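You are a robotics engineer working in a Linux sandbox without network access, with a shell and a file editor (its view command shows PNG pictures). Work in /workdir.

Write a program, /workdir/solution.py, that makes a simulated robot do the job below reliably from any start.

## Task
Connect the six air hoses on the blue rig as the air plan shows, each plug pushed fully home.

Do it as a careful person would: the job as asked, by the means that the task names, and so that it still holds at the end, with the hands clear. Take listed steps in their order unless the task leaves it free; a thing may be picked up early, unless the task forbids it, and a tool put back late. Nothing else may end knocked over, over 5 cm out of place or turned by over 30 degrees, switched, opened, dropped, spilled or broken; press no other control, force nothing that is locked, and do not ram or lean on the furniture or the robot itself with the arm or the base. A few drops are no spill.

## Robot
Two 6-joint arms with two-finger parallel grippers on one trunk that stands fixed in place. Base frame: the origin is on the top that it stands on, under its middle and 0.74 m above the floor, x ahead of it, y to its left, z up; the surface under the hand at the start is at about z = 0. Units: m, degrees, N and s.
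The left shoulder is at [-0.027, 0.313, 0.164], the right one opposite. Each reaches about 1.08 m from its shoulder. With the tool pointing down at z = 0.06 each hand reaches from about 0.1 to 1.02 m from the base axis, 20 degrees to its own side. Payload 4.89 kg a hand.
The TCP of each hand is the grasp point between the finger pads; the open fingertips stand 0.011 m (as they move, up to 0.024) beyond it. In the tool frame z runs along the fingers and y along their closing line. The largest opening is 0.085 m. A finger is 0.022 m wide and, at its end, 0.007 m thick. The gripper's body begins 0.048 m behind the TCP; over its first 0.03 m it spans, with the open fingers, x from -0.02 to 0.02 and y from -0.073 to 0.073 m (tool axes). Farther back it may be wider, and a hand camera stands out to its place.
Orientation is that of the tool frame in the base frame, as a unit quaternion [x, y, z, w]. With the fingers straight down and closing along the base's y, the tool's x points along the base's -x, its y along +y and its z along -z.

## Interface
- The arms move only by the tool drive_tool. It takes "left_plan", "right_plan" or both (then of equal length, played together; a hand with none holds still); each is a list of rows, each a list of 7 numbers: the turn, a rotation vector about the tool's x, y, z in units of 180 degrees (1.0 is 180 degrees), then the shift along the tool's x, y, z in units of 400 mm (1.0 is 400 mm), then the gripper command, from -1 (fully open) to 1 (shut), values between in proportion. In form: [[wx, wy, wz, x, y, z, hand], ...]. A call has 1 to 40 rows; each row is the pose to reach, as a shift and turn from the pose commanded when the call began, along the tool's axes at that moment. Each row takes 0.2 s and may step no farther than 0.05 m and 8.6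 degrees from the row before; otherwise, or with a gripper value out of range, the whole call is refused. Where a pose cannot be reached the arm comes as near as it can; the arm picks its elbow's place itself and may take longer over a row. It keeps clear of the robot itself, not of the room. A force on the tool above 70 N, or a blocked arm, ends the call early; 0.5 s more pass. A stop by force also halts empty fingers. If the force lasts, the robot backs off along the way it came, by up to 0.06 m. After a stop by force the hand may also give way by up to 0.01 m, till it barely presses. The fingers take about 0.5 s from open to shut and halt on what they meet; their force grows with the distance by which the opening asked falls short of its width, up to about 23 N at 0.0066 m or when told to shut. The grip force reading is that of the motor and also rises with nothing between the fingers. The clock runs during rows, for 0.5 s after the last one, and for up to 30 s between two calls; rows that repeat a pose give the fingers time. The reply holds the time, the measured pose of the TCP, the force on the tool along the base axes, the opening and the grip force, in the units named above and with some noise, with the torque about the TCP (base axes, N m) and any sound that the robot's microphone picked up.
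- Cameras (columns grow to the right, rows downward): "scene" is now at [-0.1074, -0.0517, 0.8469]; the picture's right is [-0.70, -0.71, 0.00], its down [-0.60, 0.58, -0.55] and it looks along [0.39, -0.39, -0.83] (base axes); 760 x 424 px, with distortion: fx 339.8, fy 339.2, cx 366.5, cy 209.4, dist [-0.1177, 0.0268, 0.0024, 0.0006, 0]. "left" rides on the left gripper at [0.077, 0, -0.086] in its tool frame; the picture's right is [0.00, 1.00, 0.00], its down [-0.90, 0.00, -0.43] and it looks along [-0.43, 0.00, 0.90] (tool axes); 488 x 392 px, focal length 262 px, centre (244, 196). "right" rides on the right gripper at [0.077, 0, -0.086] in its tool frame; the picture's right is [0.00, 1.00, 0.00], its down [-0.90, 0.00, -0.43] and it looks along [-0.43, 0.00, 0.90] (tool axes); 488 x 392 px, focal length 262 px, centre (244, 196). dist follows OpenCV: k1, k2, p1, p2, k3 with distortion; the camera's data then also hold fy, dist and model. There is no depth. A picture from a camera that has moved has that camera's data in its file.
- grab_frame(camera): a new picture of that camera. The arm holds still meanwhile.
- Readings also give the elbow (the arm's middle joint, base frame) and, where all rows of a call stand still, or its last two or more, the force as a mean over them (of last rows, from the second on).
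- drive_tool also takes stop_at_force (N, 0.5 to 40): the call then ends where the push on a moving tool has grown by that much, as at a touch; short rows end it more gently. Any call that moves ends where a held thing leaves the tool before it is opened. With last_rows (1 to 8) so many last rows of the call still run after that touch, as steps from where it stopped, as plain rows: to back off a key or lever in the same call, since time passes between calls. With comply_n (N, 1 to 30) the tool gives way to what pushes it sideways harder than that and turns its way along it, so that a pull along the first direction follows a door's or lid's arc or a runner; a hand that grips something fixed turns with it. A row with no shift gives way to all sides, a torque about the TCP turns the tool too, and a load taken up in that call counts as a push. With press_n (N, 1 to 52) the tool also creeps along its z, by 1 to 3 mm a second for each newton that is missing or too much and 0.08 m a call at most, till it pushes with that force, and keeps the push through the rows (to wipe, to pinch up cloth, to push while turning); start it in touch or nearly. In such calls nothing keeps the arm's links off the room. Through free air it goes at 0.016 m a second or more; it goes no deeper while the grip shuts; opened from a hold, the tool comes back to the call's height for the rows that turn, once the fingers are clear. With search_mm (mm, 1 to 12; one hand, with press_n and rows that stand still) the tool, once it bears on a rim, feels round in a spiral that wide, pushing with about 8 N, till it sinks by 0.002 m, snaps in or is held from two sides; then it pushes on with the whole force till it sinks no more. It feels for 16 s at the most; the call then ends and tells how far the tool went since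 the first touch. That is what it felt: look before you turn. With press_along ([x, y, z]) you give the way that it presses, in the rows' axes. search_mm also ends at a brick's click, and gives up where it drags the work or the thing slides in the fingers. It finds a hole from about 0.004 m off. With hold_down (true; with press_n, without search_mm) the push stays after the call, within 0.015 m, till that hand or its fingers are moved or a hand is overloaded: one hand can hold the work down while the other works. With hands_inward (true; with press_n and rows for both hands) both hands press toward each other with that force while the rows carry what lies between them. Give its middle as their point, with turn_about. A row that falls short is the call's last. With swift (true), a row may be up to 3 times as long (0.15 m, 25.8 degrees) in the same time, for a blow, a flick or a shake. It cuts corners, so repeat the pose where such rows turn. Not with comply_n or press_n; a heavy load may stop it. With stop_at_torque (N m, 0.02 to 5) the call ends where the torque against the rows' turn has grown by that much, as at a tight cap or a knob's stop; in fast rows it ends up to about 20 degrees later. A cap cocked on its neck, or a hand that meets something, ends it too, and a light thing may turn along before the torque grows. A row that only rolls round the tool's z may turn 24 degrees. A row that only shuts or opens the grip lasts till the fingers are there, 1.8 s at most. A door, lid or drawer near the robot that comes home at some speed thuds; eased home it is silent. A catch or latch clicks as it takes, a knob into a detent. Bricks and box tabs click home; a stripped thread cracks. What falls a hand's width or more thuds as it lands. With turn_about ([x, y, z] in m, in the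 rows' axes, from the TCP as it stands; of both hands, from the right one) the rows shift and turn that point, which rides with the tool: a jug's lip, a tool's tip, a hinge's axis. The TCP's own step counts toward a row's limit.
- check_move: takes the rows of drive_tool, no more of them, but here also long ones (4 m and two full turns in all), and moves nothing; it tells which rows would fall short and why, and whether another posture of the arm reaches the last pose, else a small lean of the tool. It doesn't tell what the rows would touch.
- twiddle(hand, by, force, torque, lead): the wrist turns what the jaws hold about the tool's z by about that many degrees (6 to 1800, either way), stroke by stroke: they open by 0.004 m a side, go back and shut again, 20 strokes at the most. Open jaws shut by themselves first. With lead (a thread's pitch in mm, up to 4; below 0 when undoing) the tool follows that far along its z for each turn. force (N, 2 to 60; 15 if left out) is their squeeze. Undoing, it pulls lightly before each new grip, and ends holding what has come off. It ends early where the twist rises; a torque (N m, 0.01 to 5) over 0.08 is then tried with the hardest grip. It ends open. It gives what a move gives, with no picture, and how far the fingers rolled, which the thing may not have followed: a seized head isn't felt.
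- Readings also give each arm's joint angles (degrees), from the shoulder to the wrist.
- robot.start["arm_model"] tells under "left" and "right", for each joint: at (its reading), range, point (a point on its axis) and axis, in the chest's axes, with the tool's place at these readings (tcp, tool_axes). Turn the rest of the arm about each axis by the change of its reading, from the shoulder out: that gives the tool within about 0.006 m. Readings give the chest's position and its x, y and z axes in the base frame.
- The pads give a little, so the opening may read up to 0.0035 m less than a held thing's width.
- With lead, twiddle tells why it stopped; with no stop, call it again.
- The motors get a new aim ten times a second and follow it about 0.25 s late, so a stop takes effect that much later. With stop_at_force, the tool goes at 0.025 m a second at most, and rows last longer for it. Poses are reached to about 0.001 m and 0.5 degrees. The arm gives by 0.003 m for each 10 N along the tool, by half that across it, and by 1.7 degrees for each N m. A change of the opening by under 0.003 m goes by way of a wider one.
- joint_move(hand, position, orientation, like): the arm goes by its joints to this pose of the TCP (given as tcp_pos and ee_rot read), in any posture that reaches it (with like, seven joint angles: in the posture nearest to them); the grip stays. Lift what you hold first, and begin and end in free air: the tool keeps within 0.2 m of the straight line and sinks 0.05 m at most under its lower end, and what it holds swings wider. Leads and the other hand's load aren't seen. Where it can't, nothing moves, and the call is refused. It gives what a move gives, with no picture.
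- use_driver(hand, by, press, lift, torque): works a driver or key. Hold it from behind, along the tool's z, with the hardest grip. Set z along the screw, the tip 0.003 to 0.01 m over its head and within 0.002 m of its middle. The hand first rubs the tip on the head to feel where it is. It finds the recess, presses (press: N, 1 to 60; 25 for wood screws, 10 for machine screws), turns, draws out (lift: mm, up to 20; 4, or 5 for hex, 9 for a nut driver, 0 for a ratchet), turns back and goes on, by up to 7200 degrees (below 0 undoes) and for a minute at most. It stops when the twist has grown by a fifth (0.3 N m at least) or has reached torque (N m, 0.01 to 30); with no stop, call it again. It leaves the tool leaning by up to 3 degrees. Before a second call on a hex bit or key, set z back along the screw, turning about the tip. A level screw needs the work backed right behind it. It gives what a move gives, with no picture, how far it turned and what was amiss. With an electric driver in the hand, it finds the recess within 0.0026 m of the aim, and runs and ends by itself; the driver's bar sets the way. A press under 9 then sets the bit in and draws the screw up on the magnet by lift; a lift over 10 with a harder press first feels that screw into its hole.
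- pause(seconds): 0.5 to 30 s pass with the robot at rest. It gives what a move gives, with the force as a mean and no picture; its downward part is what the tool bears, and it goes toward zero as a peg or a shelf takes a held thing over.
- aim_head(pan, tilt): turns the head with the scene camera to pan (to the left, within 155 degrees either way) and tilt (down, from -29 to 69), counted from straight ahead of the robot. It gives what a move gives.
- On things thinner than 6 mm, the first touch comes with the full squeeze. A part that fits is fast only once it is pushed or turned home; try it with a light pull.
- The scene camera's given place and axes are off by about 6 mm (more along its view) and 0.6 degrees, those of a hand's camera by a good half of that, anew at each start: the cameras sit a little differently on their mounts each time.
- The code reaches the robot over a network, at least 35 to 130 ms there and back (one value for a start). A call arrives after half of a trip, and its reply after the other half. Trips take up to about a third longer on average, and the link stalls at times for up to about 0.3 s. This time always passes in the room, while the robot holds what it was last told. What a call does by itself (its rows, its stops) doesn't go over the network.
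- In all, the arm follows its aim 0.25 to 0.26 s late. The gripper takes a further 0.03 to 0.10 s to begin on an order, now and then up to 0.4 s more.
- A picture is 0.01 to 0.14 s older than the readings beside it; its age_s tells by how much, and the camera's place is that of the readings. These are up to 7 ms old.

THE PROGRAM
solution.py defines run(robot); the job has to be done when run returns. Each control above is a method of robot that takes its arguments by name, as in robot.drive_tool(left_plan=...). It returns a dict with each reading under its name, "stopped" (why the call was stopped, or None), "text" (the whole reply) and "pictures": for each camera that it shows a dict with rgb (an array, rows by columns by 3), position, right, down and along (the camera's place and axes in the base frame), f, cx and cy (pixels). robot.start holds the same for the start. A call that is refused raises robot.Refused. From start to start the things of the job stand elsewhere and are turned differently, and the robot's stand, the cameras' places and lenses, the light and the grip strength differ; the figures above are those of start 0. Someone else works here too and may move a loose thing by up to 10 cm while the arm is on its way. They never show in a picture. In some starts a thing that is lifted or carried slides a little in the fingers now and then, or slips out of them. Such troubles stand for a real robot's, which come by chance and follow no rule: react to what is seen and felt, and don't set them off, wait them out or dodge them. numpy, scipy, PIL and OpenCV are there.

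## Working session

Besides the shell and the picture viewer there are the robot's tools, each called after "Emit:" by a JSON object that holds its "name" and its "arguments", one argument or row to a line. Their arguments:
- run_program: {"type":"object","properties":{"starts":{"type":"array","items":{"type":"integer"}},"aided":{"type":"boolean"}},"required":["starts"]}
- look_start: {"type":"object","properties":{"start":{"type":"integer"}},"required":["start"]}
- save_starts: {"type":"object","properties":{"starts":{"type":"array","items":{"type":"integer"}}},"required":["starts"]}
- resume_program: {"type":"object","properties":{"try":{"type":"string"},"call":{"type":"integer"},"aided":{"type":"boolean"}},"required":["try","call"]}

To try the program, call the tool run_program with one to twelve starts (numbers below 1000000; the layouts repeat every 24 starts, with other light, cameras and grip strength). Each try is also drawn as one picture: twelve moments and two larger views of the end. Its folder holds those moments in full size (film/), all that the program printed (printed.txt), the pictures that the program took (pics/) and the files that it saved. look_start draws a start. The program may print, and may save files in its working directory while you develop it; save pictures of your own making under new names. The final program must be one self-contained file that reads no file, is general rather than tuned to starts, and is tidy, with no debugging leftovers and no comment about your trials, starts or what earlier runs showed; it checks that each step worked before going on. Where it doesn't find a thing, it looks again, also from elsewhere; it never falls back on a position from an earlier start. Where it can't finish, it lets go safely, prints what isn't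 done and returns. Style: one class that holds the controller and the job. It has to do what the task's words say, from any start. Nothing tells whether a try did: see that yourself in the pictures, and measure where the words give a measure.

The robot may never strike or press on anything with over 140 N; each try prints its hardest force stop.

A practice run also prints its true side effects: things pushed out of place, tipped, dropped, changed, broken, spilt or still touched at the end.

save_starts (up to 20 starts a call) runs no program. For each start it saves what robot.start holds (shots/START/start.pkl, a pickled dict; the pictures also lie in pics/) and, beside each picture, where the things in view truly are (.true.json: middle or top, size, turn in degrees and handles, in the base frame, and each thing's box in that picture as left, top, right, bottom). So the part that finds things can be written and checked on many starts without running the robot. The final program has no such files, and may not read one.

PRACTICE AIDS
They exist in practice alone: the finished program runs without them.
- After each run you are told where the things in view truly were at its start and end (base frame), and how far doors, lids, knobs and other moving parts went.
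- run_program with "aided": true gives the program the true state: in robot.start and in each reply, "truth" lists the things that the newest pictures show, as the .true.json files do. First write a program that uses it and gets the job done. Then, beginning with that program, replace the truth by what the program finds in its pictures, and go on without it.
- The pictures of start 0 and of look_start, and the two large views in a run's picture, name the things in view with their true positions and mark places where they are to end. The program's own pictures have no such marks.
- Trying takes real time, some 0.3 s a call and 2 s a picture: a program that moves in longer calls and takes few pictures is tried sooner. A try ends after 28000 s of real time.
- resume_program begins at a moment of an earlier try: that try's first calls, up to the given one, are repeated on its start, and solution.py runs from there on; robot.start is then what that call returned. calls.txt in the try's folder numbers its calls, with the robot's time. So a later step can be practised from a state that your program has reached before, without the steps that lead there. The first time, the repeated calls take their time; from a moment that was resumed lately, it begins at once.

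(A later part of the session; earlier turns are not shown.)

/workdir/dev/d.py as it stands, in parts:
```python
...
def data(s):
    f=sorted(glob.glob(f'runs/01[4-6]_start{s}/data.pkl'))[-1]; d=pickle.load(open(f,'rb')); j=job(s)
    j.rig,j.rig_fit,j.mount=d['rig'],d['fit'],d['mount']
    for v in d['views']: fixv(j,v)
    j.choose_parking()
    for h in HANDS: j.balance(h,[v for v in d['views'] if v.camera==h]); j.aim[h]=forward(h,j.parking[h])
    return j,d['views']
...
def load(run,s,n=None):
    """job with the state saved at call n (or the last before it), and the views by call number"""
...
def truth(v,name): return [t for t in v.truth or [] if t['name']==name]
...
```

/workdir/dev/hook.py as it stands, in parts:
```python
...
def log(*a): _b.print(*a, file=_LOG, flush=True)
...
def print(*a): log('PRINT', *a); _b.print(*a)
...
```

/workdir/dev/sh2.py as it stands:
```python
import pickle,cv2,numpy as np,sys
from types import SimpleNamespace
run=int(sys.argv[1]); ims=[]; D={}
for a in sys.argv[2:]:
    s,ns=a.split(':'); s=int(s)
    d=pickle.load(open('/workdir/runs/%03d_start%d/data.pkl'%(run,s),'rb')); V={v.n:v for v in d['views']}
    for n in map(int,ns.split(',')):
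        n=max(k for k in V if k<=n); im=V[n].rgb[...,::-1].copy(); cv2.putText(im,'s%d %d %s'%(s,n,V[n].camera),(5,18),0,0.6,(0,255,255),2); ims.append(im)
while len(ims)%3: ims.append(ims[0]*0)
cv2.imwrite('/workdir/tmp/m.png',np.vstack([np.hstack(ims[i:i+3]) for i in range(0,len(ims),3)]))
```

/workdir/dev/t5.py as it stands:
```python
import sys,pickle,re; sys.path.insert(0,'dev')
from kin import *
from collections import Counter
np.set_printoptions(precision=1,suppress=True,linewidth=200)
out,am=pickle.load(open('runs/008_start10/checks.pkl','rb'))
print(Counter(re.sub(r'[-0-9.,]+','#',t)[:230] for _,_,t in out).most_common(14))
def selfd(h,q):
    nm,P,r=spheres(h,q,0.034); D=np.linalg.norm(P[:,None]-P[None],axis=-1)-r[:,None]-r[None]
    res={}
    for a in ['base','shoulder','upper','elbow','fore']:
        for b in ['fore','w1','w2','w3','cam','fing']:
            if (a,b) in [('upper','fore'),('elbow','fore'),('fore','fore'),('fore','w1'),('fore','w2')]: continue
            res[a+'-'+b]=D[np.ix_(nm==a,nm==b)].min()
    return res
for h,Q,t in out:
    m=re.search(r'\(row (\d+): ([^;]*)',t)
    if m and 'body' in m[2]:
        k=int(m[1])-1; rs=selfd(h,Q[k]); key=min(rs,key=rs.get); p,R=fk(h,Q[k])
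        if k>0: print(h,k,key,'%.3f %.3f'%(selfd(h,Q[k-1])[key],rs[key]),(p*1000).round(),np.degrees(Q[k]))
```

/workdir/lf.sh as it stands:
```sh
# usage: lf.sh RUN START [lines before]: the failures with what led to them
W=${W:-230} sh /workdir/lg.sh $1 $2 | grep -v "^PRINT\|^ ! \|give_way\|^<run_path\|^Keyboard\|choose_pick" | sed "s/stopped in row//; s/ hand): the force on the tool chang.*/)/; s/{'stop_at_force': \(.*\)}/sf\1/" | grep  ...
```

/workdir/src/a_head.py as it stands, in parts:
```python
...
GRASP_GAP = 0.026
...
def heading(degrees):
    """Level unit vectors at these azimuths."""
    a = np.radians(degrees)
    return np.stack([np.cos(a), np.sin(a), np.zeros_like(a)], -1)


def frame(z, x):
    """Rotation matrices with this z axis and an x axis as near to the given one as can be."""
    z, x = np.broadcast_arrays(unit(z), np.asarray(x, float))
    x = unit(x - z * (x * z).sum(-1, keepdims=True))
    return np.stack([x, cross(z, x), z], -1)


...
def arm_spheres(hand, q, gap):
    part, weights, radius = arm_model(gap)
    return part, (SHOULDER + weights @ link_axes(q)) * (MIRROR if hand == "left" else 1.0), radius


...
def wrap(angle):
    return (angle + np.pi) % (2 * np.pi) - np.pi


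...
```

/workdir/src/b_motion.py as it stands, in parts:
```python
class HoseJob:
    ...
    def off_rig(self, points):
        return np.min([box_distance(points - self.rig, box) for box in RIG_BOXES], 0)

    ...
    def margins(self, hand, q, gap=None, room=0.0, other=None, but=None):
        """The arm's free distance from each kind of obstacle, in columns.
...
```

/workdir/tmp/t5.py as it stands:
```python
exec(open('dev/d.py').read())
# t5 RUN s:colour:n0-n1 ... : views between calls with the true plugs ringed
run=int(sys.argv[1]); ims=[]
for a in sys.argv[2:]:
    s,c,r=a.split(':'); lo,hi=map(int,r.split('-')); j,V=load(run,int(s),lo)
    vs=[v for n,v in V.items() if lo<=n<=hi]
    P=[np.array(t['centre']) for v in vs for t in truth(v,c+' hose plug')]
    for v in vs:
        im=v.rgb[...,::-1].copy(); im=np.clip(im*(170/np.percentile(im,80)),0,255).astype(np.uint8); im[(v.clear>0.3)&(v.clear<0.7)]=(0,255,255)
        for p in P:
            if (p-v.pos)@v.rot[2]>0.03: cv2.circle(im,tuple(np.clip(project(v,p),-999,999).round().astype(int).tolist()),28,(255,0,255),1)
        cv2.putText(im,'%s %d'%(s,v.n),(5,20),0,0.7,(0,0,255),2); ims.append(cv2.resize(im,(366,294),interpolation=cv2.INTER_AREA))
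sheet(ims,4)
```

```bash
cd /workdir && sed -n 44,52p runs/035_start8/calls.txt | tr '\n' ' '; grep -A12 "sight_lying #44" runs/035_start8/log.txt | cut -c1-200 | head -8; ls runs/035_start8/pics | head -40 | tr '\n' ' '; cat > tmp/t6.py <<'EOF'
exec(open('dev/d.py').read())
j,V=load(35,8,44)
st=pickle.load(open(sorted(glob.glob('runs/035_start8/state*.pkl'))[1],'rb'))
o=st['missed'][0]; rot=o.frame@o.axes; goal=o.plug.shoulder+o.frame@o.at
print(goal,rot,np.degrees(o.q),j.margins(o.hand,o.q,GRASP_GAP,other=j.parking['right']), o.at)
part,c,r=arm_spheres(o.hand,o.q,GRASP_GAP); k=np.argsort(j.off_rig(c)-r)[:3]; print(c[k]-j.rig,r[k],(j.off_rig(c)-r)[k])
EOF
python3 tmp/t6.py; python3 tmp/t5.py 35 8:orange:43-47 6:black:408-413
```

```text
44 127.1 s grab_frame 45 132.2 s drive_tool 46 132.3 s grab_frame 47 134.9 s drive_tool 48 137.1 s drive_tool 49 138.1 s drive_tool 50 139.6 s drive_tool 51 141.1 s drive_tool 52 147.2 s drive_tool   sight_lying #44 under [] truth [[0.086, -0.084, 0.007, -89.0, 90], [0.087, -0.13, 0.007, -89.0, 90]] (17 s)
  choose_pick #44 orange l sleeve lean48 f+1 c0.03 from1 fitter left (0 s)
   #48 left rows 9 t 137 F [0.5, -0.1, 0.2] gap 0.0264 {'stop_at_force': 8} ['stopped in row 8 (left hand): the force on the tool changed ']
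 ! take failed: the orange hose was missed
 !!  the orange hose was missed
PRINT the orange hose was missed; trying again
== orange #52 t 147
  choose_pick #52 orange r sleeve lean48 f+1 c0.03 from1 fitter right (13 s)
000_left.json 000_left.png 000_right.json 000_right.png 000_scene.json 000_scene.png 004_right.json 004_right.png 007_right.json 007_right.png 009_right.json 009_right.png 012_right.json 012_right.png 016_left.json 016_left.png 019_left.json 019_left.png 021_left.json 021_left.png 024_left.json 024_left.png 026_left.json 026_left.png 029_left.json 029_left.png 031_left.json 031_left.png 034_left.json 034_left.png 038_right.json 038_right.png 041_right.json 041_right.png 043_right.json 043_right.png 046_right.json 046_right.png 048_right.json 048_right.png [ 0.1174 -0.0832  0.0256] [[-0.6691 -0.0099 -0.7431]
 [-0.0066  1.     -0.0073]
 [ 0.7431  0.     -0.6691]] [ 50.7045  27.8249 111.0555 104.0858  54.5694  39.838 ] [0.003  0.0051 0.0427 0.07   0.2684 0.2861 0.112  0.1404 0.1632 4.4173 0.945  0.003  0.0051 0.0427 0.07   0.957 ] [ 0.0186  0.     -0.0318]
[[-0.1186 -0.0724  0.0871]
 [-0.133  -0.1196  0.0737]
 [-0.134  -0.0256  0.0737]] [0.038 0.02  0.02 ] [0.0051 0.0132 0.0133]
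```

View /workdir/tmp/m.png

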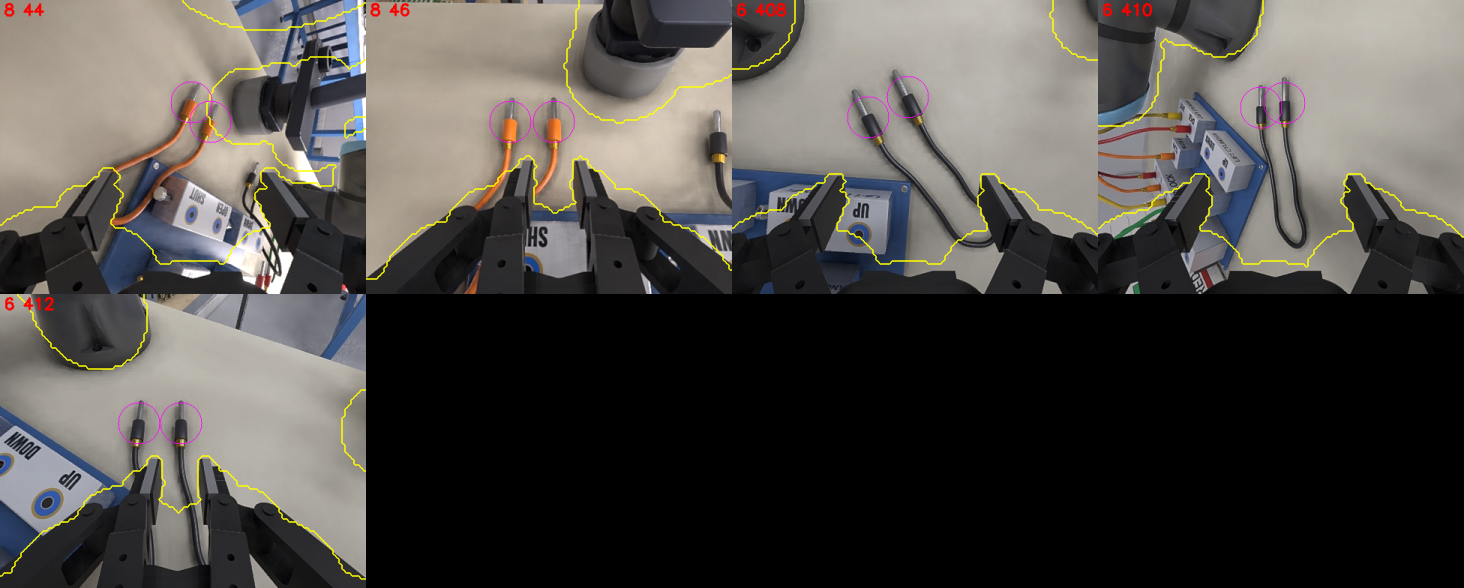

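```bash
cd /workdir && for x in "2 451" "21 374" "13 367"; do set -- $x; echo "--- $1"; grep -B3 -A9 "pic $2 " runs/035_start$1/log.txt | grep -v "^== \|give_way\|choose_pick\|^    pic" | sed "s/stopped in row//; s/ hand): the force on the tool chang.*/)/; s/{'stop_at_force': \(.*\)}/sf\1/; s/ | .*//; s/([0-9]* s)//; s/{'press.*/press/; s/along.*T \[/T[/; s/UNREADY//; s/the .* first touch//" | cut -c1-170; done; python3 dev/sh2.py 35 2:451,496 21:374,460 13:367 17:87
```

```text
--- 2
  carry #448 c1.62 (0 of 100) ('2',) r [ 0.425 -0.496  0.17 ] [ 0.   -0.01 -1.  ] l [ 0.493 -0.376  0.189] [ 0.3   0.76 -0.58] twist 57 
   #450 right rows 1 t 1973 F [0.46, 1.51, 7.31] gap 0.014 press
NOSNAP 2 r sleeve lean55 f+1 c1.40  from25 model shoulder [-0.0002  0.0017  0.0119] T[-0.11, 0.03, 0.01] [': [0.0017, 0.0034, -0.0193]']
   #452 right rows 11 t 1975 F [1.3, -1.7, -1.5] gap 0.014 sf18 [' 7 (right)
   #455 right rows 1 t 1996 F [-0.58, 2.47, 7.05] gap 0.014 press
NOSNAP 2 r sleeve lean55 f+1 c1.40  from25 model shoulder [-0.0031 -0.0019  0.0263] T[0.07, -0.07, -0.02] [': [-0.0066, 0.0035, -0.002]']
   #459 right rows 1 t 2018 F [0.26, 0.24, 6.48] gap 0.014 press
NOSNAP 2 r sleeve lean55 f+1 c1.40  from25 model shoulder [-0.0011  0.0051  0.0124] T[-0.04, 0.03, -0.03] [': [-0.0001, -0.0008, -0.0048]']
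   #461 right rows 11 t 2020 F [1.5, -2.7, 1.3] gap 0.014 sf18 [' 7 (right)
   #462 right rows 6 t 2021 F [1.3, -1.0, 8.4] gap 0.014 sf12 [' 3 (right)
--- 21
  carry #371 c0.82 (0 of 100) ('2',) r [ 0.329 -0.35   0.273] [-0.38 -0.92  0.02] l [ 0.421 -0.293  0.17 ] [ 0.  0. -1.] twist 53 
   #373 left rows 1 t 1786 F [0.05, -0.26, 7.83] gap 0.0138 press
NOSNAP 2 l sleeve lean62 f+1 c0.87  from102 model shoulder [-0.0012 -0.0009  0.0092] T[0.03, -0.01, 0.0] [': [-0.0008, 0.0, -0.0197]']
   #375 left rows 9 t 1788 F [-0.5, -0.2, -1.4] gap 0.0138 sf18 [' 7 (left)
   #378 left rows 1 t 1805 F [-0.26, 0.21, 7.3] gap 0.0138 press
NOSNAP 2 l sleeve lean62 f+1 c0.87  from102 model shoulder [0.0049 0.0091 0.0164] T[0.03, 0.01, 0.02] [': [0.0018, 0.005, -0.0129]']
   #380 left rows 13 t 1807 F [-0.3, -0.4, 1.1] gap 0.0138 sf18 [' 7 (left)
   #383 left rows 1 t 1828 F [0.53, 0.66, 7.26] gap 0.0138 press
NOSNAP 2 l sleeve lean62 f+1 c0.87  from102 model shoulder [ 0.002  -0.0021  0.0177] T[-0.01, 0.28, -0.12] [': [0.005, 0.0029, -0.0061]']
   #385 left rows 13 t 1832 F [2.1, 0.6, 3.9] gap 0.0138 sf18 [' 13 (left)
--- 13
  carry #364 c0.17 (0 of 100) ('GATE SHUT',) l [0.121 0.02  0.214] [-0.24  0.67 -0.7 ] r [ 0.164 -0.149  0.144] [ 0.  0. -1.] twist 14 
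   #366 right rows 1 t 1615 F [-0.14, 1.84, 4.36] gap 0.0135 press
NOSNAP GATE SHUT r sleeve lean40 f-1 c0.32  from345 model shoulder [-0.0008  0.0004  0.01  ] T[-0.08, -0.04, 0.01] [': [-0.001, 0.0011, -0.0026]']
   #368 right rows 9 t 1618 F [0.0, -0.8, 0.5] gap 0.0135 sf18 [' 9 (right)
  push_home #368 GATE SHUT True [] 
  carry #373 c0.92 (0 of 16)  l [0.149 0.029 0.222] [-0.49  0.78 -0.39] twist 80 
  find_plugs #377 yellow: [0.149  0.0274 0.2233] [-0.5   0.79 -0.36] 0.95 
  sight_plug #377 [375, 377] truth [[0.165, -0.151, 0.045, 82.0, 1], [0.149, 0.027, 0.223, -27.0, 67]] 
  take #382 r sleeve lean55 f+1 c0.68 from302 gap 0.0141 
  carry #387 c0.27 (0 of 20) ('4',) r [ 0.322 -0.081  0.17 ] [-0. -0. -1.] twist -42 
```

View /workdir/tmp/m.png

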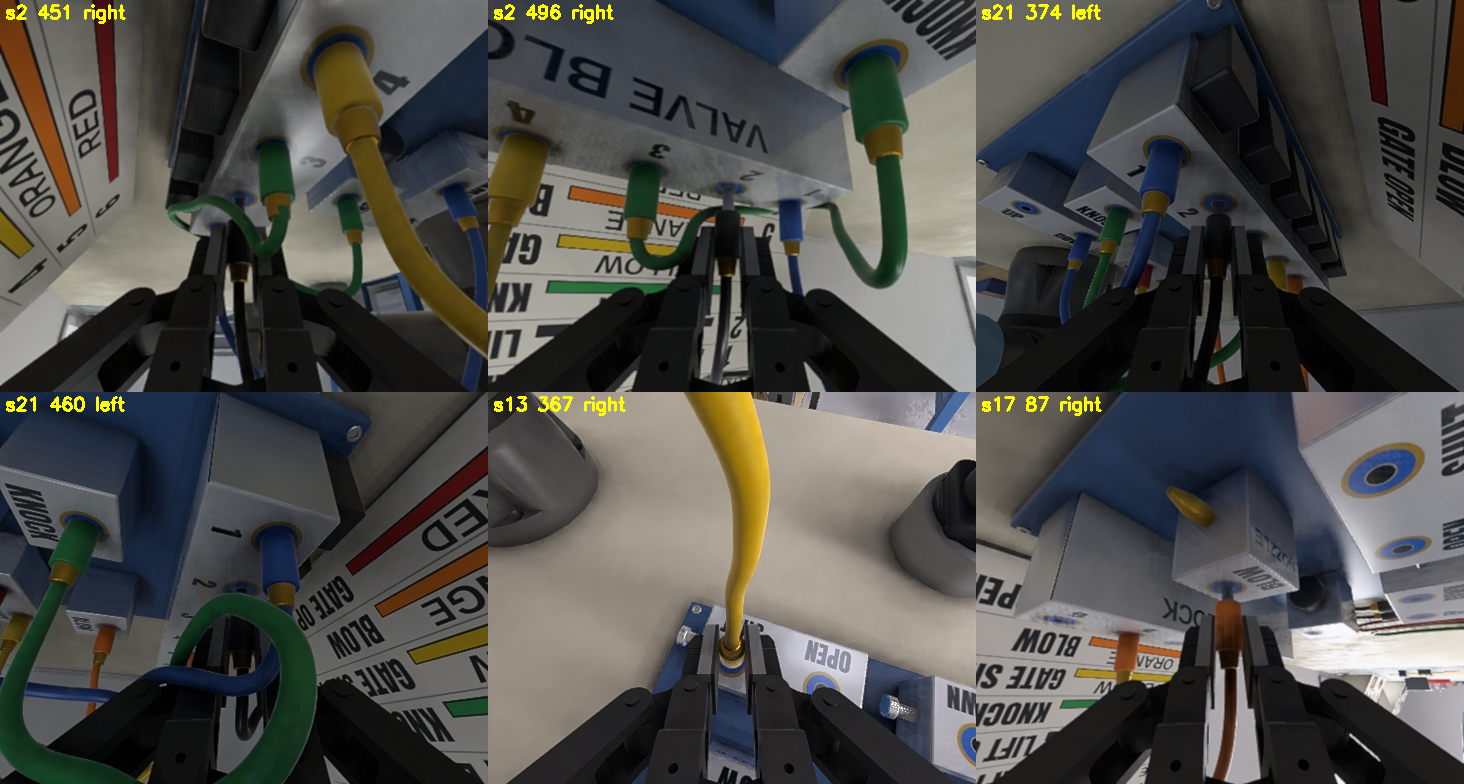

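```bash
cd /workdir && cat > tmp/t7.py <<'EOF'
exec(open('dev/d.py').read())
import re
rows=[]
for run in map(int,sys.argv[1:]):
  for f in glob.glob(f'runs/{run:03d}_start*'):
    s=int(f.split('start')[1]); L=open(f+'/log.txt').read().split('\n'); d=pickle.load(open(f+'/data.pkl','rb')); V={v.n:v for v in d['views']}; col=None
    for l in L:
        m=re.match(r'== (\w+) #\d+ t',l)
        if m: col=m[1]
        m=re.search(r'carry.*twist (-?\d+)',l)
        if m: tw=int(m[1])
        m=re.match(r'CHECK \[\] views \[(.*?)\]',l)
        if m:
            for n in map(int,m[1].split(',')):
                h=truth(V[n],col+' air hose'); P=truth(V[n],col+' hose plug')
                if h and len(P)==2:
                    a,b=[np.array(t['centre']) for t in P]; phi=np.degrees(np.arctan2(*(b-a)[[1,0]]))
                    al=[np.degrees(wrap(np.radians(t['yaw']-phi))) for t in P]; left=heading(phi+90)
                    side=(np.array(h[0]['centre'])-(a+b)/2)@left
                    rows.append((col in('green','orange'),al[0]-al[1],col,s,*al,side,h[0]['top_z'],tw)); break
for k in (True,False):
  for r in sorted(rows):
    if r[0]==k: print('%s%d %.0f,%.0f tw%d s%.0f z%.0f'%(r[2][0:3],r[3],r[4],r[5],r[8],r[6]*1000,r[7]*1000),end=' | ')
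  print('\n')
EOF
python3 tmp/t7.py 34 35
```

```text
ora14 -158,147 tw-31 s36 z185 | ora21 -172,132 tw-11 s6 z236 | ora8 -114,175 tw-19 s1 z226 | ora0 -127,153 tw4 s45 z136 | gre17 -131,90 tw47 s8 z236 | ora12 -101,40 tw2 s8 z238 | gre0 -95,25 tw-8 s9 z233 | ora2 4,95 tw-106 s2 z205 | ora14 -31,2 tw22 s-11 z235 | gre12 5,-2 tw-56 s3 z237 | ora6 163,125 tw37 s6 z235 | ora9 68,25 tw-51 s9 z236 | gre13 -73,-126 tw-56 s19 z217 | ora21 -11,-66 tw-2 s3 z237 | ora6 13,-63 tw24 s-6 z236 | gre14 -66,-146 tw-64 s38 z172 | ora4 48,-38 tw36 s-16 z231 | gre6 -54,-155 tw-72 s29 z207 | ora17 62,-48 tw20 s-4 z236 | ora12 29,-106 tw-17 s-3 z236 | ora2 128,-32 tw43 s-14 z212 | gre2 91,-80 tw22 s-46 z159 | gre3 172,-3 tw-8 s-12 z227 | ora7 109,-68 tw15 s22 z223 | gre21 23,-155 tw-96 s17 z220 | gre9 115,-166 tw-44 s5 z223 | ora3 155,-134 tw-25 s-43 z133 | 

blu17 -111,141 tw0 s5 z211 | blu21 -96,141 tw-60 s-12 z188 | bla17 -124,62 tw19 s40 z153 | yel0 -15,131 tw-12 s36 z153 | blu9 -36,98 tw28 s-18 z163 | yel8 -100,-29 tw-8 s7 z211 | blu2 -36,2 tw-20 s6 z214 | yel2 -41,-4 tw19 s5 z214 | yel7 -5,5 tw-80 s8 z212 | blu6 -38,-39 tw35 s-2 z211 | yel3 -157,-159 tw-23 s9 z138 | blu12 128,117 tw48 s-4 z140 | yel14 6,-8 tw-5 s1 z214 | yel14 18,2 tw-2 s2 z214 | yel6 7,-14 tw8 s1 z214 | red8 45,-3 tw301 s-10 z213 | yel4 -112,-168 tw-132 s10 z144 | bla6 -59,-164 tw334 s3 z207 | yel2 -60,-179 tw-7 s20 z192 | yel12 46,-88 tw-170 s-9 z195 | yel21 -16,-154 tw-47 s9 z205 | yel12 0,-154 tw-130 s-4 z193 | yel21 4,-162 tw-22 s3 z208 | yel13 58,-121 tw-42 s-16 z197 | blu3 78,-115 tw23 s-17 z198 | yel17 56,-152 tw-15 s-14 z198 | yel8 154,-179 tw-50 s-27 z160 | 
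```

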